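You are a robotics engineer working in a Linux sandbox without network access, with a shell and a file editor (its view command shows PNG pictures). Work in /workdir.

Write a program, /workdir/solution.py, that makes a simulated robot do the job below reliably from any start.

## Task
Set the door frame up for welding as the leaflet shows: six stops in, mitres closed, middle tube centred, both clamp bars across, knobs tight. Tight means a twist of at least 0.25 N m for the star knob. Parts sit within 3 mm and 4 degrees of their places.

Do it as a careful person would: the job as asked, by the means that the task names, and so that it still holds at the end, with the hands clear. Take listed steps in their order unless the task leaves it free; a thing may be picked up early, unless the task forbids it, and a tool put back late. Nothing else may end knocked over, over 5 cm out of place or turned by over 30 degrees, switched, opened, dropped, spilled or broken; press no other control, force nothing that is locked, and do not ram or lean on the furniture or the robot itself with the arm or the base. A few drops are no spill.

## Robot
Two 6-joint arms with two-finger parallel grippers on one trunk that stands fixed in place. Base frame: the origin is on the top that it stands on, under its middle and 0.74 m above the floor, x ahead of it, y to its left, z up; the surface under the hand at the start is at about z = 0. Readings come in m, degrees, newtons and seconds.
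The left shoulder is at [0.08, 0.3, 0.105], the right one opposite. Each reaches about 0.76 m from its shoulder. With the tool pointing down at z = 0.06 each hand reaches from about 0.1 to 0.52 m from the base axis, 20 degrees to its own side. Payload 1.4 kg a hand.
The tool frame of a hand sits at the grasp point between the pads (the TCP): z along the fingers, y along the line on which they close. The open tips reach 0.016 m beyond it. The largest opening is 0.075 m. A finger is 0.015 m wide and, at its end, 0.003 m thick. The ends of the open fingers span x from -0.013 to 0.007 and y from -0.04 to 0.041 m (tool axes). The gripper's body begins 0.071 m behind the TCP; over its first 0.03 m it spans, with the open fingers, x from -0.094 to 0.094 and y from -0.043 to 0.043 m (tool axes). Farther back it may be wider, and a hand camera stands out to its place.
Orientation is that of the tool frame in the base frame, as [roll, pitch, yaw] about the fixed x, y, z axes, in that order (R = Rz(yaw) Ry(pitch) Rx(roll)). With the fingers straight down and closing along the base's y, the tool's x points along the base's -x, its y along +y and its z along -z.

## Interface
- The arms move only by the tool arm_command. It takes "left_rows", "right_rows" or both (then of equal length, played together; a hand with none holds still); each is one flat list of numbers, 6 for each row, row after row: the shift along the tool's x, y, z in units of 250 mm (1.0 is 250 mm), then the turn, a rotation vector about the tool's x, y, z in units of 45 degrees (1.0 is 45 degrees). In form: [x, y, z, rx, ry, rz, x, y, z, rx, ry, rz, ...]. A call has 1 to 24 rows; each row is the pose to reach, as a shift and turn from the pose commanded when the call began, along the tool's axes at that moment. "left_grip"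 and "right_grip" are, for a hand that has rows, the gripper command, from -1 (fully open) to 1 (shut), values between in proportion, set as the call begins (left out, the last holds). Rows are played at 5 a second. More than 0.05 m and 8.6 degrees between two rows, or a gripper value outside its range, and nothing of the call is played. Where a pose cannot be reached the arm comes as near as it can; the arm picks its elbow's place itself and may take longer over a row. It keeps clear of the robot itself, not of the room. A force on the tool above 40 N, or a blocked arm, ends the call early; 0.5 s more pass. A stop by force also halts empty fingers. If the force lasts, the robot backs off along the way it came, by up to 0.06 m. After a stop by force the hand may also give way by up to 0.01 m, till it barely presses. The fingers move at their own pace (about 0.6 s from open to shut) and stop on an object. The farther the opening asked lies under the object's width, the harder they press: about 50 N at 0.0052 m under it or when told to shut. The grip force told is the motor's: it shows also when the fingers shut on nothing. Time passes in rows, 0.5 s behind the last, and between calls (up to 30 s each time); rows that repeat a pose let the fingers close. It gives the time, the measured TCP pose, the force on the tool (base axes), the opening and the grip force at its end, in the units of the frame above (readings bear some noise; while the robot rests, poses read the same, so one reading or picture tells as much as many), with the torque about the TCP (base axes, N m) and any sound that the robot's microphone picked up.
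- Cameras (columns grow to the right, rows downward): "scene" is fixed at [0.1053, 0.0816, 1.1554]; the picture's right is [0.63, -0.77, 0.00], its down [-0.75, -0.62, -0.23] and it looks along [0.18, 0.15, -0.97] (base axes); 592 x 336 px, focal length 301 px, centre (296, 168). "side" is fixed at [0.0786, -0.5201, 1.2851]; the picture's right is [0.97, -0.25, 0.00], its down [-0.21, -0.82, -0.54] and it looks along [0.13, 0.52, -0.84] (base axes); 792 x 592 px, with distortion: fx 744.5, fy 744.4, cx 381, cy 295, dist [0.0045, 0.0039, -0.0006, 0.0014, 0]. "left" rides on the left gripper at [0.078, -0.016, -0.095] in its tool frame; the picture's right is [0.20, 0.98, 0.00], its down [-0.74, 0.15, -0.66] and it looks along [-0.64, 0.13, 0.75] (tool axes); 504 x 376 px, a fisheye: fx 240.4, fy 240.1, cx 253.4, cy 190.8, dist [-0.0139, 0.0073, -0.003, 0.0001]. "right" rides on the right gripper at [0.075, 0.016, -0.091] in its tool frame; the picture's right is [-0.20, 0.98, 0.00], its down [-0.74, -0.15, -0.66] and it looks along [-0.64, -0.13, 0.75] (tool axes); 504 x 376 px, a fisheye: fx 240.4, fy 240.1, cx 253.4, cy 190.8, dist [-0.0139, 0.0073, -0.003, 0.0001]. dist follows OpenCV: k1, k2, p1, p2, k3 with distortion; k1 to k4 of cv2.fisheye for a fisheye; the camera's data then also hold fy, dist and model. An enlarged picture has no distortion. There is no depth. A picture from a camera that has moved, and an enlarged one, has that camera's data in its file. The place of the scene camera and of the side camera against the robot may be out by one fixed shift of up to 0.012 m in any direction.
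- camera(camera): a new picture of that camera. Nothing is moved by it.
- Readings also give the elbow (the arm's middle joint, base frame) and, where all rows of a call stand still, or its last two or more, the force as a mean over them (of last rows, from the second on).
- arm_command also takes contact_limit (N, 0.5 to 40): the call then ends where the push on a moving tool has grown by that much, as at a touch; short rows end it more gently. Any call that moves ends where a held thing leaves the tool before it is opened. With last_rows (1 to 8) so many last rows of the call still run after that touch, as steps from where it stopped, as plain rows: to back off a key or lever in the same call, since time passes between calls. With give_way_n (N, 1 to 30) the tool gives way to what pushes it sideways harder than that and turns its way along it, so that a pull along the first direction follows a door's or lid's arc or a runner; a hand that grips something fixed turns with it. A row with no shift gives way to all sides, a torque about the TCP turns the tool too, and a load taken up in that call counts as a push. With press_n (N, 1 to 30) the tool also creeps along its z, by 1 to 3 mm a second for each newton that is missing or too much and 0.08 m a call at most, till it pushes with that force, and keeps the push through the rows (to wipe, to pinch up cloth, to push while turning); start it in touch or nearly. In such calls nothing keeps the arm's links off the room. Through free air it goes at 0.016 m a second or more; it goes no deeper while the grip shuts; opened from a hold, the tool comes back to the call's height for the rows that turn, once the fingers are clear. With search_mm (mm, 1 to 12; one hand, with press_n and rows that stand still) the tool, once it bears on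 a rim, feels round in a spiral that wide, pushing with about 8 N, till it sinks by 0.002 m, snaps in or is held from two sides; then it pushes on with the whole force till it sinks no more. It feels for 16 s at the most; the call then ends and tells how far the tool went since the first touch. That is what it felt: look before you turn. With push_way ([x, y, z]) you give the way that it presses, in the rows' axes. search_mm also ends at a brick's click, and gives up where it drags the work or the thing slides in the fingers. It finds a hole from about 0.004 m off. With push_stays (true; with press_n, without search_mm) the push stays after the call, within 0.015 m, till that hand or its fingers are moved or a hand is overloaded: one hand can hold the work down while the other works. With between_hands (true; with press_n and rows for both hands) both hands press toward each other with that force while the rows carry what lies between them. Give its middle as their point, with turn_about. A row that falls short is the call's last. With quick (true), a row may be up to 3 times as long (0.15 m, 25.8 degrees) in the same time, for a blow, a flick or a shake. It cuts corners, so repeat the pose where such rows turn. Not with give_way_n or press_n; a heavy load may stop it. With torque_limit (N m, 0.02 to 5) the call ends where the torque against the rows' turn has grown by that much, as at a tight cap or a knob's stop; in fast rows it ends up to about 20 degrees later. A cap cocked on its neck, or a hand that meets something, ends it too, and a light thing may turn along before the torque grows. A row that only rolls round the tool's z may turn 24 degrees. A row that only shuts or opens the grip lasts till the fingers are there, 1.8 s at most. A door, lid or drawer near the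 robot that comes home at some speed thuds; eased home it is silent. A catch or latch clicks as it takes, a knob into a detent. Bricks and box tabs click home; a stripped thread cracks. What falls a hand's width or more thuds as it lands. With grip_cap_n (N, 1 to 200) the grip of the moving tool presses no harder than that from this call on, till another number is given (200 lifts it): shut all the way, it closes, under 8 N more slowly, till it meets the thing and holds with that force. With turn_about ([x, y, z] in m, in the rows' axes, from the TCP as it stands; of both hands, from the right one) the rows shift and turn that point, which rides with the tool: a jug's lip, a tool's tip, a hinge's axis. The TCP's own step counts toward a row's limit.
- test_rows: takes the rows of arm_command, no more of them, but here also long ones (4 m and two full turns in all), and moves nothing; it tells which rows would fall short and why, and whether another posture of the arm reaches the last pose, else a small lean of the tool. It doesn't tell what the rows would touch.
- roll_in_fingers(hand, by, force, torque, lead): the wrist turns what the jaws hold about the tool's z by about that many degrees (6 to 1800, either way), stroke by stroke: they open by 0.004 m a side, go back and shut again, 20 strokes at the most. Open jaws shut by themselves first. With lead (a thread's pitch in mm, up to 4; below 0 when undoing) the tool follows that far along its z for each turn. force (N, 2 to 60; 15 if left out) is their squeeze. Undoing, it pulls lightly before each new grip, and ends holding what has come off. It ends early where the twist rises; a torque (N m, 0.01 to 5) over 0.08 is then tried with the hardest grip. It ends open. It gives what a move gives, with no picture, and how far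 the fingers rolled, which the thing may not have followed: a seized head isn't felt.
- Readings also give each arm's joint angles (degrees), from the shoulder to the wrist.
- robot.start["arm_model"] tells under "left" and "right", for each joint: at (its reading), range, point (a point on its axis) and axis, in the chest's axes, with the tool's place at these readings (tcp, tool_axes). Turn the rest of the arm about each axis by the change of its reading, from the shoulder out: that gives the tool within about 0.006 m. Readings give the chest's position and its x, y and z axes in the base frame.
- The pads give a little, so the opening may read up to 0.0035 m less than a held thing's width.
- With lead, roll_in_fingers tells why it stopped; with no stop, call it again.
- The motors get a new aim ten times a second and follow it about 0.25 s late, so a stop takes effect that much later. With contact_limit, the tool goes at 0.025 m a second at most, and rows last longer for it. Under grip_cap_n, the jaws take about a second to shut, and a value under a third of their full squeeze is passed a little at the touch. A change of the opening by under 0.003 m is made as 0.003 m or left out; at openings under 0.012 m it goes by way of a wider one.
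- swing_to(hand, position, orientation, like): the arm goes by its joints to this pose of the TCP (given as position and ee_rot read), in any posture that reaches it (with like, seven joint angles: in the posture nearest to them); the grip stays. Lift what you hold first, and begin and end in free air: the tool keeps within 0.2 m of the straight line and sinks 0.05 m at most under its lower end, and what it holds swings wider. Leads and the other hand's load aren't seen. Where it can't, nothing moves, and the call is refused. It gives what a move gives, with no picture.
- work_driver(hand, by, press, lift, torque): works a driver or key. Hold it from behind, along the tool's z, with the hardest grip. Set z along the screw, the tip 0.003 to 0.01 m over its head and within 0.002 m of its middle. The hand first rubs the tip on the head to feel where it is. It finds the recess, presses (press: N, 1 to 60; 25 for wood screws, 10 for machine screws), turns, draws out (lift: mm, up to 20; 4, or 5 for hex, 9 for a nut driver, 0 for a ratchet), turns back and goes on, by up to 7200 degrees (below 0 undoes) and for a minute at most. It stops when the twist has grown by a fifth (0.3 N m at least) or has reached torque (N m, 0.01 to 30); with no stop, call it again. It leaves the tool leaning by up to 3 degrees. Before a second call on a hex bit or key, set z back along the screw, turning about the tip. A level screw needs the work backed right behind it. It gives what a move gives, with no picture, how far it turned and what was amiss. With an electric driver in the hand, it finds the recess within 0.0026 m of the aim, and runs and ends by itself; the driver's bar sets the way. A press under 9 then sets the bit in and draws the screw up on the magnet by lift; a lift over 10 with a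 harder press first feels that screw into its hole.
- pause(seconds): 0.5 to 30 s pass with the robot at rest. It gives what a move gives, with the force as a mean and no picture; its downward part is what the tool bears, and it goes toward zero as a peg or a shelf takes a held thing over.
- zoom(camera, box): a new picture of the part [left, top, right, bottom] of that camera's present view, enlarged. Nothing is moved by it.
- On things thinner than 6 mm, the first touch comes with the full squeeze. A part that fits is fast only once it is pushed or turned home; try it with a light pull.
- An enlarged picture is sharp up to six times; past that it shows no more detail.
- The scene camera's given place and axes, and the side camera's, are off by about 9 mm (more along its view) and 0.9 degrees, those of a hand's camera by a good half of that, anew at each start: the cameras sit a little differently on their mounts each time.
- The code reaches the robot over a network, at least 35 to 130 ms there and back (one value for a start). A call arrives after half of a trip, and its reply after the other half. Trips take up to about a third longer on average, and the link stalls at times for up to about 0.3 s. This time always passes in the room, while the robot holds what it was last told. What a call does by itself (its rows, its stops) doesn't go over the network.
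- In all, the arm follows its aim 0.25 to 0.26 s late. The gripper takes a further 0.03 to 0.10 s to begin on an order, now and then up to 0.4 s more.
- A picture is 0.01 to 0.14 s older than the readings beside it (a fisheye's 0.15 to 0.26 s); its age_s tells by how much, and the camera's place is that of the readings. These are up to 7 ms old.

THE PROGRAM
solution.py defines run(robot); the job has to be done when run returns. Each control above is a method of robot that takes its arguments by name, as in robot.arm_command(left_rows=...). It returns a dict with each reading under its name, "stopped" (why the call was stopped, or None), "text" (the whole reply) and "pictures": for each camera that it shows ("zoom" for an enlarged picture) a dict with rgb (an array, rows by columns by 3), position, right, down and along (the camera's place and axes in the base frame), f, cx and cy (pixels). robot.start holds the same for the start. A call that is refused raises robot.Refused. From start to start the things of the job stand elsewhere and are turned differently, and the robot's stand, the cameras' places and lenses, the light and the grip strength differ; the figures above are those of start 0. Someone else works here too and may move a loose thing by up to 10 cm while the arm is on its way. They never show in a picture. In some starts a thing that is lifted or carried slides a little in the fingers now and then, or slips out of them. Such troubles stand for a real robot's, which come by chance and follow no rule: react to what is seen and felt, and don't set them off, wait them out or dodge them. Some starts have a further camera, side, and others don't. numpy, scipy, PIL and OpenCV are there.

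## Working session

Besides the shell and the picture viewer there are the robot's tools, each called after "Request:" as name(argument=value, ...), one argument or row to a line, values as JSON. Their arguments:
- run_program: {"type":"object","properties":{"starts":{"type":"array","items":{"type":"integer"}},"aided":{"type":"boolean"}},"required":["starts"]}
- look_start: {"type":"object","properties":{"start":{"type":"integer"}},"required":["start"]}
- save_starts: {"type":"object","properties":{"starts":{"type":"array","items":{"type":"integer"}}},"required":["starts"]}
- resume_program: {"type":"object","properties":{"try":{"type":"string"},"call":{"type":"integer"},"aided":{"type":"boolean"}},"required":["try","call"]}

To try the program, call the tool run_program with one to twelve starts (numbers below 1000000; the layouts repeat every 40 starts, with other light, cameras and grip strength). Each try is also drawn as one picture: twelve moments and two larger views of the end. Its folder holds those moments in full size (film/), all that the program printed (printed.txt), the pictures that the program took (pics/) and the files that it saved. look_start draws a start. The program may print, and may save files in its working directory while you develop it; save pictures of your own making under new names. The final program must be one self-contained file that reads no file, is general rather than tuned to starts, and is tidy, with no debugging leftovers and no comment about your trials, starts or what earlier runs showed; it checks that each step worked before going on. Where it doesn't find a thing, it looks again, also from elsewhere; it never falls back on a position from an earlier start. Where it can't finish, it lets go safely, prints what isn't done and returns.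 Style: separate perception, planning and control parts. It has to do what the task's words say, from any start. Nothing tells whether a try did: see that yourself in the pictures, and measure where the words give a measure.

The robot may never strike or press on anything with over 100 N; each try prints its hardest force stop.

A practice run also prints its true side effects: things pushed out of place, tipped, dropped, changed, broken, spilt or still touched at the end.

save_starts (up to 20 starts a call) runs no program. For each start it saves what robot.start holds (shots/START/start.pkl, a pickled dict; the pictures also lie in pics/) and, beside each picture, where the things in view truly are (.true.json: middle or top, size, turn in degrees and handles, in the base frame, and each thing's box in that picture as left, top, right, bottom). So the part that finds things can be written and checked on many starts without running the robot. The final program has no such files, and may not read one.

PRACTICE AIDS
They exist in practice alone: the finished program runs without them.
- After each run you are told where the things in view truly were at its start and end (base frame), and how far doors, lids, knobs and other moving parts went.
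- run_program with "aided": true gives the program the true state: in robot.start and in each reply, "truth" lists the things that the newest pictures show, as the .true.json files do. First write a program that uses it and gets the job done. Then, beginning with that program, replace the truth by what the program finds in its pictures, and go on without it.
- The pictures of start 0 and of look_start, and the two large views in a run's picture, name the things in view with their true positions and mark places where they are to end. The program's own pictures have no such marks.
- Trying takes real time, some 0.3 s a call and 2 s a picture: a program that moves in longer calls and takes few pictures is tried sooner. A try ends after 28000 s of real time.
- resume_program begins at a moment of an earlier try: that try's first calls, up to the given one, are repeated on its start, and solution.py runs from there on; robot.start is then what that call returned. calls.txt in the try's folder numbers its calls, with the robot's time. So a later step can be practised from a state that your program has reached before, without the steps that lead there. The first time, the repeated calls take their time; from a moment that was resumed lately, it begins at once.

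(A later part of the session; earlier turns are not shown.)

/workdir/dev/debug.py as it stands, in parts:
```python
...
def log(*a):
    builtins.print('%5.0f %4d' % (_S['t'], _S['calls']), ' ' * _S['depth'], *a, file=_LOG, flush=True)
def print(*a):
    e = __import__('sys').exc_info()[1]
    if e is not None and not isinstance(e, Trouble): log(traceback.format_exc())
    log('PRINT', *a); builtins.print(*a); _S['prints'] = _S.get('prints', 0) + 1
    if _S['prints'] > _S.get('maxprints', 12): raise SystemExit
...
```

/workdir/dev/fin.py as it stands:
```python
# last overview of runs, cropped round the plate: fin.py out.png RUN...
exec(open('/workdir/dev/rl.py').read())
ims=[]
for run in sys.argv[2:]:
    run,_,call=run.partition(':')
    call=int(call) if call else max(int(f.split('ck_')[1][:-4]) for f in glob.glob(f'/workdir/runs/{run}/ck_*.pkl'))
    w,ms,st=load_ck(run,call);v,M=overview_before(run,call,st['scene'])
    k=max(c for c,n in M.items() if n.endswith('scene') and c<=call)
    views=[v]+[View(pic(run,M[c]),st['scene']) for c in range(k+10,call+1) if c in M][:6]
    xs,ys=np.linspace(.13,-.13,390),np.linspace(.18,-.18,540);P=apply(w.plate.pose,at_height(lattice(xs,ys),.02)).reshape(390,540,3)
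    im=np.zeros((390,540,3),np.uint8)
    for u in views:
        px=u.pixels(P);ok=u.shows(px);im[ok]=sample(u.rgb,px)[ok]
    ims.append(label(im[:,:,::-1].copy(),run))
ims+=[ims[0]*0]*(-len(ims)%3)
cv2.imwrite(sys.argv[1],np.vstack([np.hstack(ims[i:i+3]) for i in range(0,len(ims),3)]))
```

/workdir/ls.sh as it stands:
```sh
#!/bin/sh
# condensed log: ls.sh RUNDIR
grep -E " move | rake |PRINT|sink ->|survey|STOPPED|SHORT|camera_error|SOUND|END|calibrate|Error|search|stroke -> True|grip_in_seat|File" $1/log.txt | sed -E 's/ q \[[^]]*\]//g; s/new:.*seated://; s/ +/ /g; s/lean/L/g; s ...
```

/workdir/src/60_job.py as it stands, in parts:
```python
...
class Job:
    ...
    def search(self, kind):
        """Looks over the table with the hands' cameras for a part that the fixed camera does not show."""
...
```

View /workdir/tmp/fin45.png

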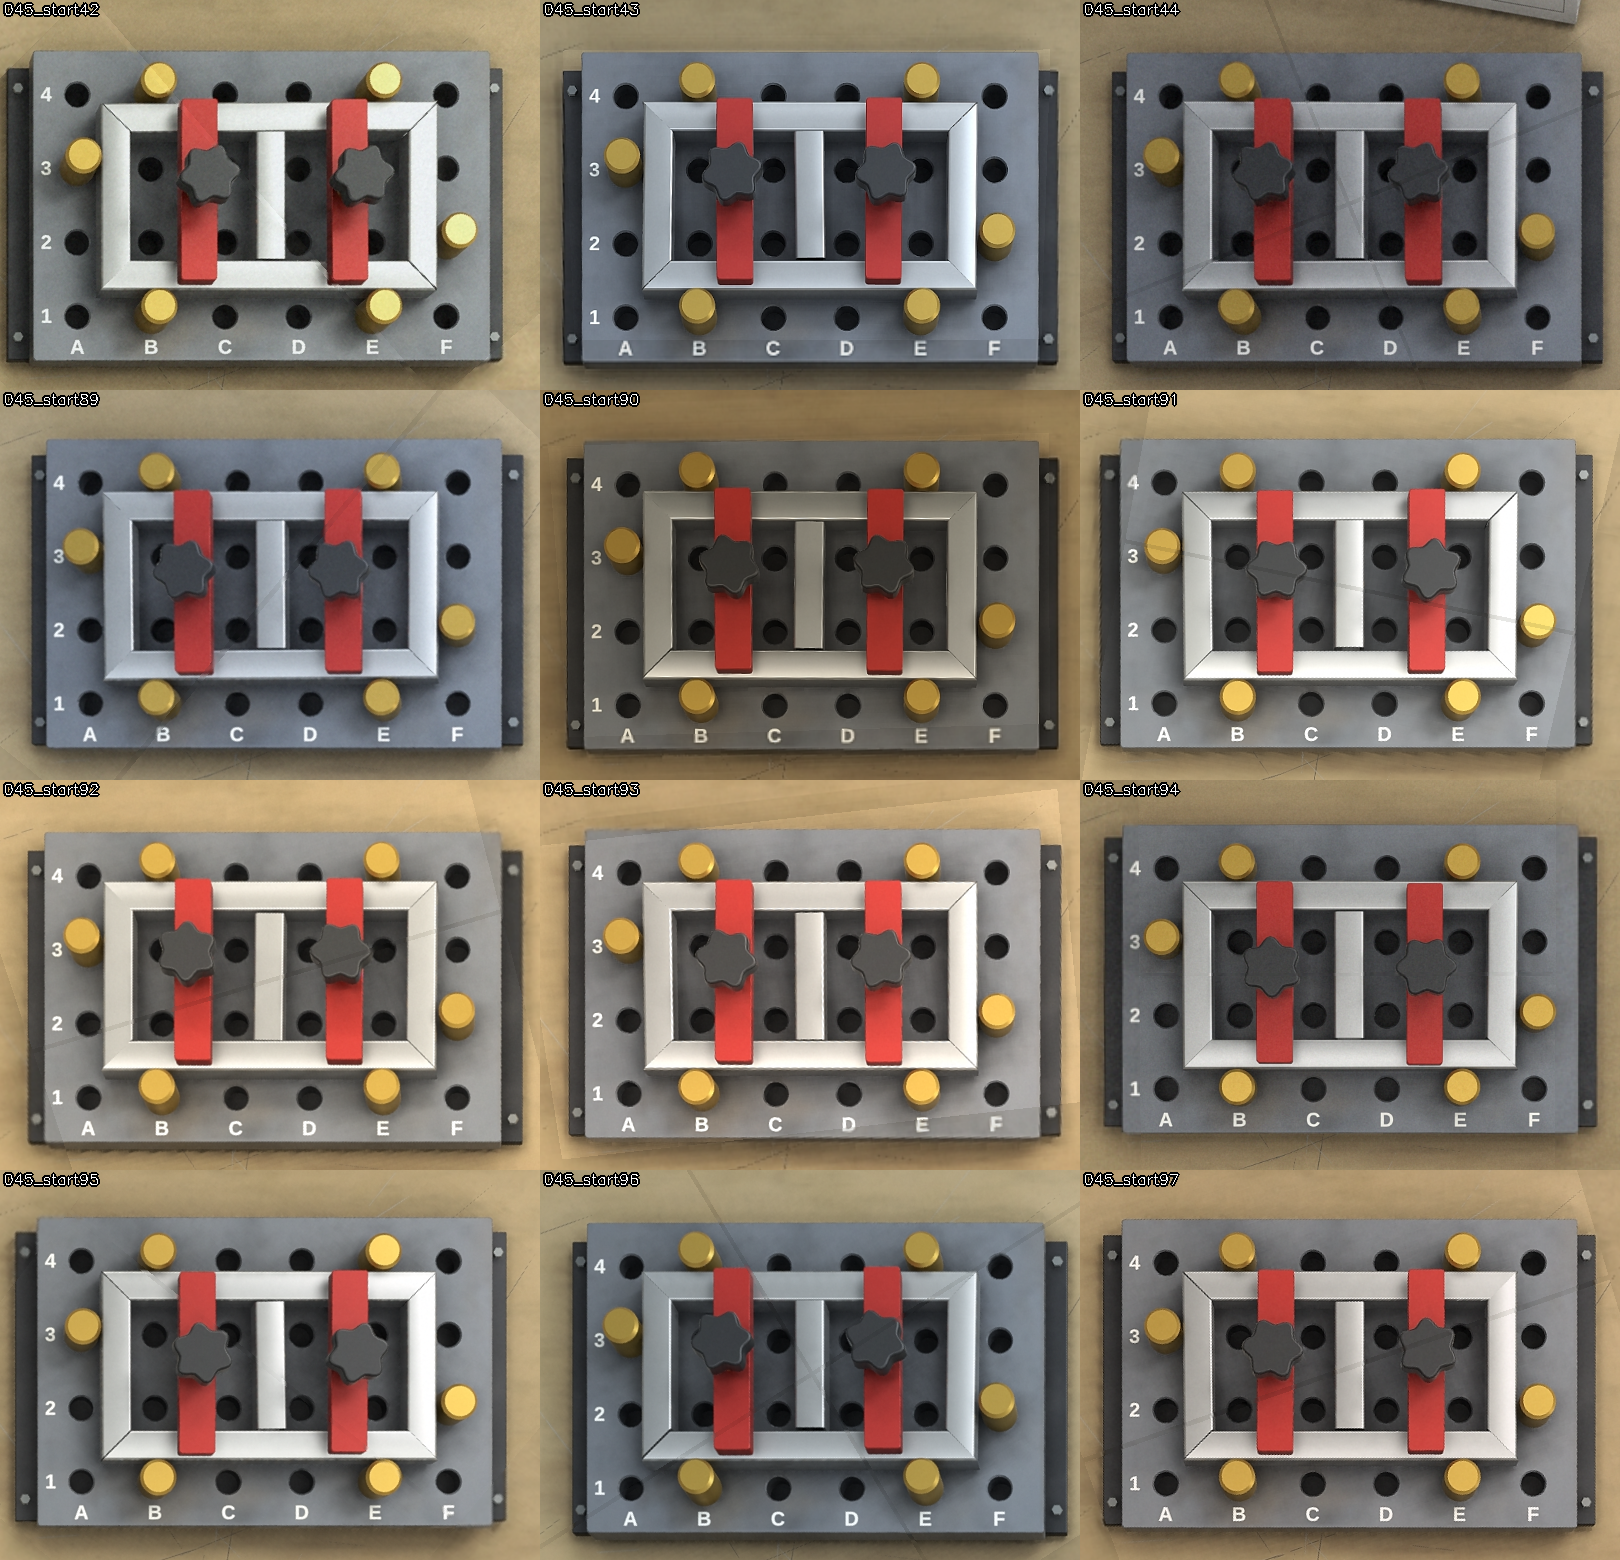

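```bash
cd /workdir; cat > tmp/tw.py <<'E'
import glob,re,numpy as np
rows=[]
for f in sorted(glob.glob('/workdir/runs/04[0-5]_start*/log.txt')+glob.glob('/workdir/runs/039_start*/log.txt')):
    cur=[];stops=0
    for l in open(f):
        if 'screw_on' in l: cur=[];stops=0
        if 'STOPPED' in l: stops+=1
        m=re.search(r'stroke -> (\w+) angle (-?\d+) twist ([\d.]+)',l)
        if m:
            cur.append((int(m[2]),float(m[3])))
            if m[1]=='True':
                free=[t for a,t in cur[:-1]] or [0]
                rows.append((cur[-1][1]-np.median(free),cur[-1][1],np.median(free),max(free),len(cur),sum(a for a,t in cur),cur[-1][0],f.split('/')[-2],stops))
rows.sort()
for r in rows[:16]: print('margin %.2f twist %.2f free med %.2f max %.2f strokes %d total %d last %d %s stops %d'%r)
print(len(rows),np.percentile([r[0] for r in rows],[0,5,50,95,100]),np.percentile([r[5] for r in rows],[0,5,50,95,100]),np.percentile([r[3] for r in rows],[0,5,50,95,100]))
E
python3 tmp/tw.py; grep -n "stroke ->\|STOPPED" runs/045_start92/log.txt | sed -n '1,26p' | cut -c1-120
```

```text
margin 0.43 twist 0.51 free med 0.08 max 0.46 strokes 20 total 2281 last 6 043_start78 stops 9
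margin 0.44 twist 0.52 free med 0.08 max 0.13 strokes 19 total 2179 last 30 045_start92 stops 1
margin 0.44 twist 0.54 free med 0.10 max 0.15 strokes 19 total 2173 last 39 045_start91 stops 1
margin 0.45 twist 0.54 free med 0.10 max 0.20 strokes 19 total 2173 last 17 043_start84 stops 2
margin 0.46 twist 0.54 free med 0.08 max 0.14 strokes 19 total 2178 last 33 040_start52 stops 2
margin 0.46 twist 0.57 free med 0.11 max 0.17 strokes 19 total 2176 last 34 043_start85 stops 1
margin 0.47 twist 0.55 free med 0.08 max 0.12 strokes 19 total 2178 last 36 039_start49 stops 4
margin 0.49 twist 0.58 free med 0.09 max 0.14 strokes 19 total 2173 last 36 040_start53 stops 1
margin 0.51 twist 0.60 free med 0.09 max 0.14 strokes 19 total 2162 last 22 040_start59 stops 1
margin 0.52 twist 0.59 free med 0.07 max 0.12 strokes 19 total 2167 last 19 039_start41 stops 2
margin 0.53 twist 0.61 free med 0.08 max 0.13 strokes 19 total 2188 last 44 042_start65 stops 5
margin 0.53 twist 0.62 free med 0.09 max 0.18 strokes 19 total 2167 last 20 043_start80 stops 1
margin 0.53 twist 0.61 free med 0.08 max 0.15 strokes 19 total 2172 last 24 039_start74 stops 1
margin 0.54 twist 0.62 free med 0.08 max 0.18 strokes 19 total 2162 last 22 040_start53 stops 2
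margin 0.54 twist 0.62 free med 0.08 max 0.16 strokes 19 total 2164 last 21 043_start82 stops 2
margin 0.54 twist 0.65 free med 0.11 max 0.24 strokes 19 total 2167 last 19 045_start44 stops 1
121 [0.43 0.47 0.73 0.95 1.23] [1.000e+00 2.164e+03 2.222e+03 2.269e+03 2.281e+03] [0.   0.12 0.15 0.2  0.46]
728: 1725 1417   stroke -> False angle 119 twist 0.05 w 34.8
732: 1746 1424   stroke -> False angle 120 twist 0.09 w 34.8
736: 1768 1432   stroke -> False angle 120 twist 0.10 w 34.8
740: 1788 1440   stroke -> False angle 119 twist 0.06 w 34.8
744: 1807 1447   stroke -> False angle 120 twist 0.08 w 34.8
748: 1826 1453   stroke -> False angle 120 twist 0.08 w 34.8
752: 1847 1461   stroke -> False angle 119 twist 0.07 w 34.8
756: 1865 1467   stroke -> False angle 119 twist 0.08 w 34.8
760: 1885 1474   stroke -> False angle 119 twist 0.10 w 34.8
764: 1904 1481   stroke -> False angle 119 twist 0.11 w 34.8
768: 1923 1488   stroke -> False angle 120 twist 0.01 w 34.8
772: 1942 1494   stroke -> False angle 120 twist 0.09 w 34.8
776: 1964 1502   stroke -> False angle 119 twist 0.10 w 34.8
780: 1983 1509   stroke -> False angle 119 twist 0.09 w 34.8
784: 2002 1516   stroke -> False angle 119 twist 0.08 w 34.8
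788: 2022 1523   stroke -> False angle 119 twist 0.05 w 34.8
792: 2041 1530   stroke -> False angle 120 twist 0.07 w 34.8
796: 2060 1536   stroke -> False angle 119 twist 0.13 w 34.8
800: 2072 1541    STOPPED stopped in row 10 (right hand): the torque grew by the amount asked; the commanded pose is now
802: 2075 1543   stroke -> True angle 30 twist 0.52 w 34.8
827: 2137 1586   stroke -> False angle 119 twist 0.06 w 34.8
831: 2160 1595   stroke -> False angle 119 twist 0.10 w 34.8
835: 2180 1603   stroke -> False angle 120 twist 0.10 w 34.8
839: 2198 1609   stroke -> False angle 120 twist 0.08 w 34.8
843: 2217 1616   stroke -> False angle 119 twist 0.08 w 34.8
847: 2239 1625   stroke -> False angle 119 twist 0.08 w 34.8
```

Request:
run_program(
  starts=[98,99,100,101,102,103,104,105,106,107,108,109],
)

```text
start 98: the program ran to its end; ended at 3522 s after 2554 calls; force stops 0; side effects: none; picture: runs/046_start98/film.png
truly, at the start (base frame, m): round stop middle [0.156, 0.211, 0.021], turned 163.0 degrees; round stop middle [0.215, -0.209, 0.021], turned 140.0 degrees; round stop middle [0.37, -0.242, 0.021], turned 71.0 degrees; round stop middle [0.293, -0.357, 0.021], turned 35.0 degrees; round stop middle [0.161, -0.211, 0.021], turned 152.0 degrees; round stop middle [0.476, -0.101, 0.021], turned -157.0 degrees; long frame tube middle [0.554, 0.471, 0.01], turned 8.0 degrees; long frame tube middle [0.283, 0.466, 0.01], turned -90.0 degrees; short frame tube middle [0.404, 0.418, 0.01], turned -97.0 degrees; short frame tube middle [0.162, 0.469, 0.01], turned 16.0 degrees; middle tube middle [0.18, 0.301, 0.01], turned 133.0 degrees; clamp bar middle [0.493, 0.032, 0.006], turned 167.0 degrees; clamp bar middle [0.442,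 -0.182, 0.006], turned -98.0 degrees; star knob middle [0.171, -0.071, 0.015], turned -71.0 degrees; star knob middle [0.606, -0.118, 0.015], turned -45.0 degrees; door frame leaflet middle [0.652, 0.158, 0.133], turned -89.0 degrees
truly, at the end (base frame, m): round stop middle [0.425, 0.225, 0.03], turned -149.0 degrees; round stop middle [0.275, 0.075, 0.03], turned 35.0 degrees; round stop middle [0.325, 0.025, 0.03], turned -61.0 degrees; round stop middle [0.425, 0.075, 0.03], turned -100.0 degrees; round stop middle [0.275, 0.225, 0.03], turned -102.0 degrees; round stop middle [0.375, 0.275, 0.03], turned 72.0 degrees; long frame tube middle [0.296, 0.15, 0.034], turned -90.0 degrees; long frame tube middle [0.403, 0.15, 0.034], turned 90.0 degrees; short frame tube middle [0.35, 0.251, 0.034], turned -179.0 degrees; short frame tube middle [0.35, 0.048, 0.034], turned 0.0 degrees; middle tube middle [0.351, 0.151, 0.034], turned 179.0 degrees; clamp bar middle [0.35, 0.2, 0.05], turned 90.0 degrees; clamp bar middle [0.35, 0.099, 0.05], turned -90.0 degrees; star knob middle [0.35, 0.2, 0.07], turned 76.0 degrees; star knob middle [0.35, 0.1, 0.07], turned 161.0 degrees
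Looking again: a stop is not where it was seen.
Looking again: a stop is not where it was seen.
Looking again: a stop is not where it was seen.
Looking again: a stop is not where it was seen.
Looking again: a stop is not where it was seen.
Looking again: a long tube has slid too far in the fingers.
The door frame is set up.

start 99: the program ran to its end; ended at 2442 s after 1700 calls; force stops 0; side effects: none; picture: runs/046_start99/film.png
truly, at the start (base frame, m): round stop middle [0.219, -0.227, 0.021], turned 165.0 degrees; round stop middle [0.164, 0.03, 0.021], turned 129.0 degrees; round stop middle [0.197, -0.3, 0.021], turned -105.0 degrees; round stop middle [0.211, -0.329, 0.012], turned -67.0 degrees; round stop middle [0.203, -0.058, 0.021], turned 12.0 degrees; round stop middle [0.677, -0.121, 0.021], turned -101.0 degrees; long frame tube middle [0.494, 0.364, 0.01], turned 95.0 degrees; long frame tube middle [0.427, 0.372, 0.01], turned -87.0 degrees; short frame tube middle [0.225, 0.245, 0.01], turned -97.0 degrees; short frame tube middle [0.311, 0.37, 0.01], turned 165.0 degrees; middle tube middle [0.23, 0.472, 0.01], turned 70.0 degrees; clamp bar middle [0.522, -0.149, 0.006], turned 125.0 degrees; clamp bar middle [0.358, -0.182, 0.006], turned -8.0 degrees; star knob middle [0.482, -0.313, 0.015], turned -77.0 degrees; star knob middle [0.381, -0.299, 0.015], turned -105.0 degrees; door frame leaflet middle [0.655, 0.147, 0.133], turned -98.0 degrees
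truly, at the end (base frame, m): round stop middle [0.325, -0.075, 0.03], turned 92.0 degrees; round stop middle [0.425, 0.125, 0.03], turned -55.0 degrees; round stop middle [0.425, -0.025, 0.03], turned 91.0 degrees; round stop middle [0.275, 0.125, 0.03], turned 158.0 degrees; round stop middle [0.275, -0.025, 0.03], turned 41.0 degrees; round stop middle [0.375, 0.175, 0.03], turned -103.0 degrees; long frame tube middle [0.403, 0.049, 0.034], turned 90.0 degrees; long frame tube middle [0.297, 0.049, 0.034], turned -90.0 degrees; short frame tube middle [0.35, 0.151, 0.034], turned 180.0 degrees; short frame tube middle [0.351, -0.053, 0.034], turned 0.0 degrees; middle tube middle [0.351, 0.049, 0.034], turned 0.0 degrees; clamp bar middle [0.349, 0.0, 0.05], turned 89.0 degrees; clamp bar middle [0.349, 0.1, 0.05], turned -90.0 degrees; star knob middle [0.35, 0.1, 0.07], turned 126.0 degrees; star knob middle [0.35, 0.0, 0.07], turned -104.0 degrees
The door frame is set up.

start 100: the program ran to its end; ended at 2660 s after 1973 calls; force stops 0; side effects: none; picture: runs/046_start100/film.png
truly, at the start (base frame, m): round stop middle [0.343, -0.147, 0.021], turned -136.0 degrees; round stop middle [0.208, -0.116, 0.021], turned -124.0 degrees; round stop middle [0.576, -0.307, 0.021], turned 177.0 degrees; round stop middle [0.489, 0.088, 0.021], turned -131.0 degrees; round stop middle [0.114, -0.158, 0.021], turned 119.0 degrees; round stop middle [0.18, 0.072, 0.021], turned 108.0 degrees; long frame tube middle [0.561, 0.41, 0.01], turned -65.0 degrees; long frame tube middle [0.357, 0.369, 0.01], turned -102.0 degrees; short frame tube middle [0.455, 0.333, 0.01], turned -79.0 degrees; short frame tube middle [0.23, 0.316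, 0.01], turned -109.0 degrees; middle tube middle [0.161, 0.156, 0.01], turned 92.0 degrees; clamp bar middle [0.375, -0.37, 0.006], turned -180.0 degrees; clamp bar middle [0.445, -0.244, 0.006], turned -91.0 degrees; star knob middle [0.221, -0.052, 0.015], turned 110.0 degrees; star knob middle [0.51, -0.399, 0.015], turned 121.0 degrees; door frame leaflet middle [0.633, 0.027, 0.133], turned -91.0 degrees
truly, at the end (base frame, m): round stop middle [0.275, -0.025, 0.03], turned 177.0 degrees; round stop middle [0.325, -0.075, 0.03], turned -168.0 degrees; round stop middle [0.425, 0.125, 0.03], turned -146.0 degrees; round stop middle [0.375, 0.175, 0.03], turned -161.0 degrees; round stop middle [0.425, -0.025, 0.03], turned -1.0 degrees; round stop middle [0.275, 0.125, 0.03], turned 105.0 degrees; long frame tube middle [0.403, 0.05, 0.034], turned 90.0 degrees; long frame tube middle [0.297, 0.051, 0.034], turned -90.0 degrees; short frame tube middle [0.35, 0.152, 0.034], turned -180.0 degrees; short frame tube middle [0.35, -0.052, 0.034], turned 0.0 degrees; middle tube middle [0.349, 0.05, 0.034], turned 0.0 degrees; clamp bar middle [0.349, 0.1, 0.05], turned -90.0 degrees; clamp bar middle [0.35, -0.001, 0.05], turned -90.0 degrees; star knob middle [0.35, 0.1, 0.07], turned 81.0 degrees; star knob middle [0.35, 0.0, 0.07], turned 114.0 degrees
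Looking again: a stop does not go into its place.
The door frame is set up.

start 101: the program ran to its end; ended at 1963 s after 1258 calls; force stops 0; side effects: none; picture: runs/046_start101/film.png
truly, at the start (base frame, m): round stop middle [0.122, -0.172, 0.021], turned 179.0 degrees; round stop middle [0.146, -0.096, 0.021], turned -10.0 degrees; round stop middle [0.11, 0.074, 0.021], turned -19.0 degrees; round stop middle [0.655, -0.236, 0.021], turned 25.0 degrees; round stop middle [0.394, -0.063, 0.021], turned -140.0 degrees; round stop middle [0.202, -0.14, 0.021], turned -116.0 degrees; long frame tube middle [0.479, 0.441, 0.01], turned 105.0 degrees; long frame tube middle [0.391, 0.474, 0.01], turned -87.0 degrees; short frame tube middle [0.316, 0.418, 0.01], turned -105.0 degrees; short frame tube middle [0.185, 0.446, 0.01], turned 5.0 degrees; middle tube middle [0.302, 0.598, 0.01], turned 149.0 degrees; clamp bar middle [0.49, -0.063, 0.006], turned -25.0 degrees; clamp bar middle [0.499, 0.069, 0.006], turned 35.0 degrees; star knob middle [0.383, -0.125, 0.015], turned 20.0 degrees; star knob middle [0.519, -0.25, 0.015], turned 93.0 degrees; door frame leaflet middle [0.656, 0.222, 0.133], turned -90.0 degrees
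truly, at the end (base frame, m): round stop middle [0.425, 0.075, 0.03], turned 75.0 degrees; round stop middle [0.275, 0.075, 0.03], turned 170.0 degrees; round stop middle [0.275, 0.225, 0.03], turned 56.0 degrees; round stop middle [0.425, 0.225, 0.03], turned 24.0 degrees; round stop middle [0.325, 0.025, 0.03], turned 24.0 degrees; round stop middle [0.375, 0.275, 0.03], turned 155.0 degrees; long frame tube middle [0.297, 0.149, 0.034], turned -90.0 degrees; long frame tube middle [0.403, 0.15, 0.034], turned 90.0 degrees; short frame tube middle [0.35, 0.252, 0.034], turned -179.0 degrees; short frame tube middle [0.351, 0.048, 0.034], turned 0.0 degrees; middle tube middle [0.35, 0.15, 0.034], turned 0.0 degrees; clamp bar middle [0.35, 0.099, 0.05], turned -90.0 degrees; clamp bar middle [0.349, 0.199, 0.05], turned 90.0 degrees; star knob middle [0.35, 0.2, 0.07], turned 16.0 degrees; star knob middle [0.35, 0.1, 0.07], turned 155.0 degrees
The door frame is set up.

start 102: the program ran to its end; ended at 2360 s after 2169 calls; force stops 0; side effects: none; picture: runs/046_start102/film.png
truly, at the start (base frame, m): round stop middle [0.171, 0.135, 0.021], turned 67.0 degrees; round stop middle [0.205, -0.17, 0.021], turned 41.0 degrees; round stop middle [0.231, 0.182, 0.021], turned 98.0 degrees; round stop middle [0.337, -0.124, 0.021], turned -176.0 degrees; round stop middle [0.054, 0.079, 0.021], turned 129.0 degrees; round stop middle [0.199, -0.001, 0.021], turned -171.0 degrees; long frame tube middle [0.482, 0.584, 0.01], turned -108.0 degrees; long frame tube middle [0.381, 0.555, 0.01], turned -95.0 degrees; short frame tube middle [0.279, 0.528, 0.01], turned -98.0 degrees; short frame tube middle [0.14, 0.603, 0.01],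 turned -50.0 degrees; middle tube middle [0.228, 0.468, 0.01], turned -95.0 degrees; clamp bar middle [0.526, -0.015, 0.006], turned -72.0 degrees; clamp bar middle [0.512, 0.205, 0.006], turned -15.0 degrees; star knob middle [0.348, -0.191, 0.015], turned 0.0 degrees; star knob middle [0.396, -0.129, 0.015], turned -70.0 degrees
truly, at the end (base frame, m): round stop middle [0.275, 0.175, 0.03], turned 66.0 degrees; round stop middle [0.325, 0.125, 0.03], turned -124.0 degrees; round stop middle [0.275, 0.325, 0.03], turned 99.0 degrees; round stop middle [0.375, 0.375, 0.03], turned -117.0 degrees; round stop middle [0.425, 0.175, 0.03], turned 24.0 degrees; round stop middle [0.425, 0.325, 0.03], turned 143.0 degrees; long frame tube middle [0.297, 0.25, 0.034], turned -90.0 degrees; long frame tube middle [0.403, 0.25, 0.034], turned 90.0 degrees; short frame tube middle [0.35, 0.352, 0.034], turned 179.0 degrees; short frame tube middle [0.35, 0.148, 0.034], turned 0.0 degrees; middle tube middle [0.351, 0.249, 0.034], turned -179.0 degrees; clamp bar middle [0.35, 0.301, 0.05], turned -90.0 degrees; clamp bar middle [0.35, 0.2, 0.05], turned 90.0 degrees; star knob middle [0.35, 0.2, 0.07], turned 4.0 degrees; star knob middle [0.35, 0.3, 0.07], turned -141.0 degrees
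Looking again: a stop is not where it was seen.
Looking again: a stop has slid too far in the fingers.
Looking again: the robot is in its own way.
The door frame is set up.

start 103: the program ran to its end; ended at 2200 s after 1442 calls; force stops 0; side effects: none; picture: runs/046_start103/film.png
truly, at the start (base frame, m): round stop middle [0.415, -0.068, 0.021], turned -59.0 degrees; round stop middle [0.202, 0.064, 0.021], turned -165.0 degrees; round stop middle [0.449, 0.036, 0.021], turned -10.0 degrees; round stop middle [0.134, 0.04, 0.021], turned 129.0 degrees; round stop middle [0.624, -0.177, 0.021], turned -70.0 degrees; round stop middle [0.523, 0.104, 0.021], turned -179.0 degrees; long frame tube middle [0.573, 0.548, 0.01], turned 86.0 degrees; long frame tube middle [0.408, 0.551, 0.01], turned -111.0 degrees; short frame tube middle [0.244, 0.499, 0.01], turned -106.0 degrees; short frame tube middle [0.104, 0.565, 0.01], turned -48.0 degrees; middle tube middle [0.236, 0.669, 0.01], turned 40.0 degrees; clamp bar middle [0.191, 0.288, 0.006], turned -16.0 degrees; clamp bar middle [0.504, 0.273, 0.006], turned -11.0 degrees; star knob middle [0.185, -0.117, 0.015], turned -146.0 degrees; star knob middle [0.514, -0.139, 0.015], turned 34.0 degrees; door frame leaflet middle [0.657, 0.206, 0.133], turned -89.0 degrees
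truly, at the end (base frame, m): round stop middle [0.325, 0.125, 0.03], turned 107.0 degrees; round stop middle [0.275, 0.325, 0.03], turned -167.0 degrees; round stop middle [0.275, 0.175, 0.03], turned -124.0 degrees; round stop middle [0.425, 0.175, 0.03], turned 174.0 degrees; round stop middle [0.375, 0.375, 0.03], turned -84.0 degrees; round stop middle [0.425, 0.325, 0.03], turned -131.0 degrees; long frame tube middle [0.296, 0.25, 0.034], turned -90.0 degrees; long frame tube middle [0.403, 0.25, 0.034], turned 90.0 degrees; short frame tube middle [0.35, 0.352, 0.034], turned 180.0 degrees; short frame tube middle [0.351, 0.148, 0.034], turned 0.0 degrees; middle tube middle [0.351, 0.249, 0.034], turned 0.0 degrees; clamp bar middle [0.35, 0.2, 0.05], turned -90.0 degrees; clamp bar middle [0.351, 0.3, 0.05], turned 91.0 degrees; star knob middle [0.35, 0.3, 0.07], turned -100.0 degrees; star knob middle [0.35, 0.2, 0.07], turned 55.0 degrees
Looking again: the long tube does not show in the fingers as it should.
Looking again: the fingers missed a long tube.
The door frame is set up.

start 104: the program ran to its end; ended at 2788 s after 2102 calls; force stops 0; side effects: none; picture: runs/046_start104/film.png
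truly, at the start (base frame, m): round stop middle [0.182, 0.043, 0.021], turned 78.0 degrees; round stop middle [0.204, -0.229, 0.012], turned -94.0 degrees; round stop middle [0.13, -0.216, 0.021], turned 53.0 degrees; round stop middle [0.477, -0.23, 0.021], turned -114.0 degrees; round stop middle [0.24, -0.136, 0.021], turned 50.0 degrees; round stop middle [0.23, -0.082, 0.021], turned 19.0 degrees; long frame tube middle [0.511, 0.435, 0.01], turned -87.0 degrees; long frame tube middle [0.454, 0.395, 0.01], turned -98.0 degrees; short frame tube middle [0.348, 0.332, 0.01], turned -72.0 degrees; short frame tube middle [0.285, 0.377, 0.01], turned 88.0 degrees; middle tube middle [0.124, 0.181, 0.01], turned 49.0 degrees; clamp bar middle [0.132, -0.034, 0.006], turned -173.0 degrees; clamp bar middle [0.393, -0.256, 0.006], turned 11.0 degrees; star knob middle [0.49, -0.145, 0.015], turned -22.0 degrees; star knob middle [0.398, -0.13, 0.015], turned 151.0 degrees; door frame leaflet middle [0.657, 0.109, 0.133], turned -89.0 degrees
truly, at the end (base frame, m): round stop middle [0.275, -0.025, 0.03], turned 34.0 degrees; round stop middle [0.375, 0.175, 0.03], turned -56.0 degrees; round stop middle [0.425, 0.125, 0.03], turned -20.0 degrees; round stop middle [0.275, 0.125, 0.03], turned 112.0 degrees; round stop middle [0.325, -0.075, 0.03], turned 8.0 degrees; round stop middle [0.425, -0.025, 0.03], turned -56.0 degrees; long frame tube middle [0.297, 0.049, 0.034], turned -90.0 degrees; long frame tube middle [0.403, 0.049, 0.034], turned -90.0 degrees; short frame tube middle [0.35, -0.052, 0.034], turned 0.0 degrees; short frame tube middle [0.35, 0.151, 0.034], turned -180.0 degrees; middle tube middle [0.35, 0.05, 0.034], turned -180.0 degrees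; clamp bar middle [0.35, 0.101, 0.05], turned 90.0 degrees; clamp bar middle [0.35, 0.0, 0.05], turned -90.0 degrees; star knob middle [0.35, 0.1, 0.07], turned 63.0 degrees; star knob middle [0.35, 0.0, 0.07], turned 27.0 degrees
Looking again: stopped in row 5 (left hand): the held thing left the tool; the commanded pose is now the measured one.
Looking again: stopped in row 1 (left hand): the held thing left the tool; the commanded pose is now the measured one.
The door frame is set up.

start 105: the program ran to its end; ended at 2287 s after 1734 calls; force stops 0; side effects: none; picture: runs/046_start105/film.png
truly, at the start (base frame, m): round stop middle [0.195, -0.029, 0.021], turned -96.0 degrees; round stop middle [0.128, -0.401, 0.021], turned -176.0 degrees; round stop middle [0.202, -0.254, 0.021], turned -78.0 degrees; round stop middle [0.401, -0.379, 0.021], turned -69.0 degrees; round stop middle [0.152, -0.255, 0.021], turned 87.0 degrees; round stop middle [0.382, -0.614, 0.021], turned -95.0 degrees; long frame tube middle [0.546, 0.223, 0.01], turned 41.0 degrees; long frame tube middle [0.386, 0.164, 0.01], turned -88.0 degrees; short frame tube middle [0.33, 0.12, 0.01], turned -90.0 degrees; short frame tube middle [0.199, 0.115, 0.01], turned -92.0 degrees; middle tube middle [0.512, 0.048, 0.01], turned 17.0 degrees; clamp bar middle [0.44, -0.583, 0.006], turned 176.0 degrees; clamp bar middle [0.477, -0.458, 0.006], turned -58.0 degrees; star knob middle [0.289, -0.525, 0.015], turned 109.0 degrees; star knob middle [0.504, -0.357, 0.015], turned -74.0 degrees
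truly, at the end (base frame, m): round stop middle [0.275, -0.075, 0.03], turned -51.0 degrees; round stop middle [0.375, -0.025, 0.03], turned -25.0 degrees; round stop middle [0.275, -0.225, 0.03], turned -47.0 degrees; round stop middle [0.425, -0.225, 0.03], turned -69.0 degrees; round stop middle [0.325, -0.275, 0.03], turned 28.0 degrees; round stop middle [0.425, -0.075, 0.03], turned -20.0 degrees; long frame tube middle [0.403, -0.151, 0.034], turned 90.0 degrees; long frame tube middle [0.297, -0.149, 0.034], turned -90.0 degrees; short frame tube middle [0.35, -0.252, 0.034], turned -1.0 degrees; short frame tube middle [0.35, -0.048, 0.034], turned -180.0 degrees; middle tube middle [0.35, -0.15, 0.034], turned 0.0 degrees; clamp bar middle [0.35, -0.1, 0.05], turned -90.0 degrees; clamp bar middle [0.351, -0.2, 0.05], turned -90.0 degrees; star knob middle [0.35, -0.2, 0.07], turned -142.0 degrees; star knob middle [0.35, -0.1, 0.07], turned -143.0 degrees
The door frame is set up.

start 106: the program ran to its end; ended at 1869 s after 1307 calls; force stops 0; side effects: none; picture: runs/046_start106/film.png
truly, at the start (base frame, m): round stop middle [0.373, 0.054, 0.021], turned -101.0 degrees; round stop middle [0.215, 0.042, 0.021], turned -160.0 degrees; round stop middle [0.103, 0.009, 0.021], turned 51.0 degrees; round stop middle [0.228, 0.205, 0.021], turned 109.0 degrees; round stop middle [0.204, -0.129, 0.021], turned 153.0 degrees; round stop middle [0.426, -0.169, 0.021], turned -125.0 degrees; long frame tube middle [0.532, 0.588, 0.01], turned 8.0 degrees; long frame tube middle [0.387, 0.563, 0.01], turned -86.0 degrees; short frame tube middle [0.267, 0.528, 0.01], turned -88.0 degrees; short frame tube middle [0.109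, 0.501, 0.01], turned -125.0 degrees; middle tube middle [0.221, 0.753, 0.01], turned 87.0 degrees; clamp bar middle [0.558, -0.123, 0.006], turned 26.0 degrees; clamp bar middle [0.469, -0.031, 0.006], turned 11.0 degrees; star knob middle [0.325, -0.169, 0.015], turned -39.0 degrees; star knob middle [0.476, 0.202, 0.015], turned 34.0 degrees; door frame leaflet middle [0.644, 0.299, 0.133], turned -93.0 degrees
truly, at the end (base frame, m): round stop middle [0.425, 0.325, 0.03], turned -146.0 degrees; round stop middle [0.275, 0.325, 0.03], turned 152.0 degrees; round stop middle [0.325, 0.125, 0.03], turned 94.0 degrees; round stop middle [0.275, 0.175, 0.03], turned 108.0 degrees; round stop middle [0.425, 0.175, 0.03], turned 18.0 degrees; round stop middle [0.375, 0.375, 0.03], turned -35.0 degrees; long frame tube middle [0.297, 0.25, 0.034], turned -90.0 degrees; long frame tube middle [0.403, 0.249, 0.034], turned 90.0 degrees; short frame tube middle [0.351, 0.352, 0.034], turned -179.0 degrees; short frame tube middle [0.35, 0.148, 0.034], turned 0.0 degrees; middle tube middle [0.35, 0.251, 0.034], turned 0.0 degrees; clamp bar middle [0.35, 0.199, 0.05], turned 90.0 degrees; clamp bar middle [0.349, 0.3, 0.05], turned 90.0 degrees; star knob middle [0.35, 0.2, 0.07], turned -83.0 degrees; star knob middle [0.35, 0.3, 0.07], turned 40.0 degrees
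The door frame is set up.

start 107: the program ran to its end; ended at 1983 s after 1306 calls; force stops 0; side effects: none; picture: runs/046_start107/film.png
truly, at the start (base frame, m): round stop middle [0.214, -0.156, 0.021], turned -26.0 degrees; round stop middle [0.15, 0.146, 0.021], turned 115.0 degrees; round stop middle [0.147, 0.201, 0.021], turned 166.0 degrees; round stop middle [0.205, 0.231, 0.021], turned -113.0 degrees; round stop middle [0.208, 0.145, 0.021], turned 24.0 degrees; round stop middle [0.189, -0.101, 0.021], turned -130.0 degrees; long frame tube middle [0.53, 0.612, 0.01], turned 128.0 degrees; long frame tube middle [0.391, 0.604, 0.01], turned -86.0 degrees; short frame tube middle [0.286, 0.512, 0.01], turned 102.0 degrees; short frame tube middle [0.17, 0.545, 0.01], turned 54.0 degrees; middle tube middle [0.323, 0.678, 0.01], turned 118.0 degrees; clamp bar middle [0.523, -0.248, 0.006], turned -42.0 degrees; clamp bar middle [0.497, -0.107, 0.006], turned 86.0 degrees; star knob middle [0.112, 0.085, 0.015], turned 33.0 degrees; star knob middle [0.485, 0.153, 0.015], turned -150.0 degrees; door frame leaflet middle [0.645, 0.163, 0.133], turned -90.0 degrees
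truly, at the end (base frame, m): round stop middle [0.375, 0.375, 0.03], turned -132.0 degrees; round stop middle [0.425, 0.325, 0.03], turned -126.0 degrees; round stop middle [0.325, 0.125, 0.03], turned 43.0 degrees; round stop middle [0.275, 0.325, 0.03], turned -128.0 degrees; round stop middle [0.275, 0.175, 0.03], turned -21.0 degrees; round stop middle [0.425, 0.175, 0.03], turned 96.0 degrees; long frame tube middle [0.297, 0.249, 0.034], turned -90.0 degrees; long frame tube middle [0.403, 0.25, 0.034], turned 90.0 degrees; short frame tube middle [0.35, 0.148, 0.034], turned 0.0 degrees; short frame tube middle [0.35, 0.352, 0.034], turned -179.0 degrees; middle tube middle [0.351, 0.25, 0.034], turned -180.0 degrees; clamp bar middle [0.351, 0.2, 0.05], turned 90.0 degrees; clamp bar middle [0.351, 0.3, 0.05], turned -90.0 degrees; star knob middle [0.35, 0.2, 0.07], turned 100.0 degrees; star knob middle [0.35, 0.3, 0.07], turned -156.0 degrees
The door frame is set up.

start 108: the program ran to its end; ended at 2058 s after 1371 calls; force stops 0; side effects: none; picture: runs/046_start108/film.png
truly, at the start (base frame, m): round stop middle [0.12, -0.482, 0.021], turned -79.0 degrees; round stop middle [0.234, -0.513, 0.021], turned 44.0 degrees; round stop middle [0.208, -0.291, 0.021], turned 55.0 degrees; round stop middle [0.053, -0.517, 0.021], turned -13.0 degrees; round stop middle [0.201, -0.371, 0.021], turned 162.0 degrees; round stop middle [0.267, -0.689, 0.021], turned 146.0 degrees; long frame tube middle [0.504, 0.117, 0.01], turned -98.0 degrees; long frame tube middle [0.402, 0.098, 0.01], turned -86.0 degrees; short frame tube middle [0.31, 0.028, 0.01], turned -68.0 degrees; short frame tube middle [0.147, -0.079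, 0.01], turned -141.0 degrees; middle tube middle [0.254, 0.183, 0.01], turned 9.0 degrees; clamp bar middle [0.504, -0.447, 0.006], turned -14.0 degrees; clamp bar middle [0.559, -0.554, 0.006], turned -94.0 degrees; star knob middle [0.434, -0.538, 0.015], turned 156.0 degrees; star knob middle [0.638, -0.639, 0.015], turned 25.0 degrees
truly, at the end (base frame, m): round stop middle [0.425, -0.175, 0.03], turned -79.0 degrees; round stop middle [0.275, -0.325, 0.03], turned -147.0 degrees; round stop middle [0.325, -0.375, 0.03], turned -153.0 degrees; round stop middle [0.425, -0.325, 0.03], turned -13.0 degrees; round stop middle [0.275, -0.175, 0.03], turned -124.0 degrees; round stop middle [0.375, -0.125, 0.03], turned 101.0 degrees; long frame tube middle [0.403, -0.25, 0.034], turned 90.0 degrees; long frame tube middle [0.296, -0.25, 0.034], turned -90.0 degrees; short frame tube middle [0.349, -0.353, 0.034], turned 0.0 degrees; short frame tube middle [0.35, -0.149, 0.034], turned -180.0 degrees; middle tube middle [0.35, -0.25, 0.034], turned 178.0 degrees; clamp bar middle [0.351, -0.2, 0.05], turned -90.0 degrees; clamp bar middle [0.35, -0.3, 0.05], turned -90.0 degrees; star knob middle [0.35, -0.2, 0.07], turned -73.0 degrees; star knob middle [0.35, -0.3, 0.07], turned -105.0 degrees
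Looking again: a clamp bar is not where it was seen.
The door frame is set up.

start 109: the program ran to its end; ended at 2052 s after 1408 calls; force stops 0; side effects: none; picture: runs/046_start109/film.png
truly, at the start (base frame, m): round stop middle [0.165, -0.058, 0.021], turned -30.0 degrees; round stop middle [0.389, 0.003, 0.021], turned 27.0 degrees; round stop middle [0.305, -0.147, 0.021], turned 126.0 degrees; round stop middle [0.197, 0.212, 0.021], turned -116.0 degrees; round stop middle [0.508, 0.281, 0.021], turned -2.0 degrees; round stop middle [0.14, 0.247, 0.021], turned -63.0 degrees; long frame tube middle [0.453, 0.655, 0.01], turned 104.0 degrees; long frame tube middle [0.388, 0.578, 0.01], turned -90.0 degrees; short frame tube middle [0.324, 0.509, 0.01], turned -88.0 degrees; short frame tube middle [0.224, 0.565, 0.01], turned 6.0 degrees; middle tube middle [0.195, 0.737, 0.01], turned -87.0 degrees; clamp bar middle [0.526, 0.019, 0.006], turned -179.0 degrees; clamp bar middle [0.476, -0.232, 0.006], turned 5.0 degrees; star knob middle [0.455, -0.056, 0.015], turned 18.0 degrees; star knob middle [0.509, 0.143, 0.015], turned 4.0 degrees; door frame leaflet middle [0.673, 0.278, 0.133], turned -86.0 degrees
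truly, at the end (base frame, m): round stop middle [0.425, 0.175, 0.03], turned 135.0 degrees; round stop middle [0.425, 0.325, 0.03], turned -33.0 degrees; round stop middle [0.325, 0.125, 0.03], turned -99.0 degrees; round stop middle [0.275, 0.325, 0.03], turned -129.0 degrees; round stop middle [0.275, 0.175, 0.03], turned -105.0 degrees; round stop middle [0.375, 0.375, 0.03], turned 178.0 degrees; long frame tube middle [0.297, 0.249, 0.034], turned -90.0 degrees; long frame tube middle [0.403, 0.25, 0.034], turned 90.0 degrees; short frame tube middle [0.35, 0.352, 0.034], turned -180.0 degrees; short frame tube middle [0.35, 0.148, 0.034], turned 0.0 degrees; middle tube middle [0.35, 0.25, 0.034], turned -179.0 degrees; clamp bar middle [0.35, 0.299, 0.05], turned 90.0 degrees; clamp bar middle [0.35, 0.199, 0.05], turned 90.0 degrees; star knob middle [0.35, 0.2, 0.07], turned 34.0 degrees; star knob middle [0.35, 0.3, 0.07], turned -23.0 degrees
The door frame is set up.
```

```bash
cd /workdir; python3 dev/fin.py tmp/fin46.png $(cd runs; ls -d 046_*); ./ls.sh runs/046_start98 130 | grep -v "sink -> True\|planned\|STOPPED.*torque" | head -60
```

```text
 28 20 camera_error -> [-27.74 2.33 0. ]
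 68 41 calibrate left 10 0.54 [-1.15 -0.2 0.04 2.78 -0.25 -0.34] [-7.39 -2.55 -4.73]
 118 67 calibrate right 10 0.44 [ 1.07 0.64 -0.09 -3.39 0.41 4.29] [-24.04 -6.1 1.19]
 130 111 survey -> n=15 
 130 113 move right stop  [ 206. -208. 21.] L 5 ==> right stop E1 at [261. 76. 30.] L 5
 224 166 survey -> n=15 
 224 168 move right stop  [ 361. -238. 21.] L 5 ==> right stop F2 at [312. 27. 30.] L 5
 273 205 survey -> n=15 
 273 219 move left stop  [138. 210. 21.] L 10 ==> left stop B4 at [408. 229. 30.] L 10
 330 266 survey -> n=15 
 330 277 move left stop  [ 152. -212. 20.] L 20 ==> left stop B1 at [258. 226. 30.] L 20
 390 320 survey -> n=15 
 390 320 move right stop  [ 286. -354. 21.] L 20 ==> right stop E4 at [411. 79. 30.] L 20
 458 372 survey -> n=15 
 458 387 move right stop  [ 379. -127. 12.] L 0 ==> right stop  [ 200. -240. 12.] L 0
 504 419 survey -> n=15 
 504 438 move right stop  [ 220. -228. 12.] L 5 ==> right stop  [ 440. -100. 12.] L 5
 550 468 survey -> n=15 
 550 484 move right stop  [445. -96. 12.] L 10 ==> right stop  [ 200. -240. 12.] L 10
 594 515 survey -> n=15 
 594 532 move right stop  [ 200. -224. 12.] L 5 ==> right stop  [ 440. -100. 12.] L 5
 612 537 PRINT Looking again: a stop is not where it was seen.
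 625 555 survey -> n=15 
 625 584 move right stop  [ 200. -223. 12.] L 5 ==> right stop  [160. 60. 12.] L 5
 643 588 PRINT Looking again: a stop is not where it was seen.
 654 605 survey -> n=14 
 654 605 search stop
 802 711 survey -> n=14 
 802 711 search stop
 958 820 survey -> n=14 
 958 820 search stop
 1111 927 survey -> n=15 
 1111 927 move left stop  [ 206. -235. 12.] L 45 ==> left stop A3 at [358. 278. 30.] L 45 gap 7
 1130 933 PRINT Looking again: a stop is not where it was seen.
 1147 952 survey -> n=14 
 1147 952 search stop
 1300 1058 survey -> n=15 
 1300 1058 move left stop  [ 206. -235. 12.] L 45 ==> left stop A3 at [358. 278. 30.] L 45 gap 7
 1319 1064 PRINT Looking again: a stop is not where it was seen.
 1335 1083 survey -> n=14 
 1335 1083 search stop
 1488 1192 survey -> n=14 
 1488 1192 search stop
 1644 1301 survey -> n=15 
 1644 1301 move left stop  [ 205. -236. 12.] L 45 ==> left stop A3 at [358. 278. 30.] L 45 gap 7
 1663 1307 PRINT Looking again: a stop is not where it was seen.
 1680 1326 survey -> n=14 
 1680 1326 search stop
 1836 1433 survey -> n=15 
 1836 1433 move left stop  [ 206. -235. 12.] L 45 ==> left stop A3 at [358. 278. 30.] L 45 gap 7
 1915 1490 survey -> n=15 
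 1915 1490 move left long tube  [263. 468. 10.] L 0 ==> left long tube row 4 at [388. 154. 34.] L 0
 1991 1553 survey -> n=15 lon(53.3 0.4 -0.2|0.8)
 1991 1553 move left long tube  [535. 478. 10.] L 10 ==> left long tube row 1 at [282. 152. 34.] L 10
 2037 1577 PRINT Looking again: a long tube has slid too far in the fingers.
 2047 1593 survey -> n=15 lon(53.3 0.4 -0.2|0.8)
 2047 1593 move left long tube  [535. 479. 10.] L 20 ==> left long tube row 1 at [282. 152. 34.] L 20
 2118 1650 survey -> n=15 lon(-53.3 2.3 -0.1|2.4) lon(53.3 0.4 -0.2|0.8)
 2118 1650 move left long tube  [281. 154. 34.] L 10 ==> left long tube row 1 at [282. 152. 34.] L 10
 2118 1650 grip_in_seat 
```

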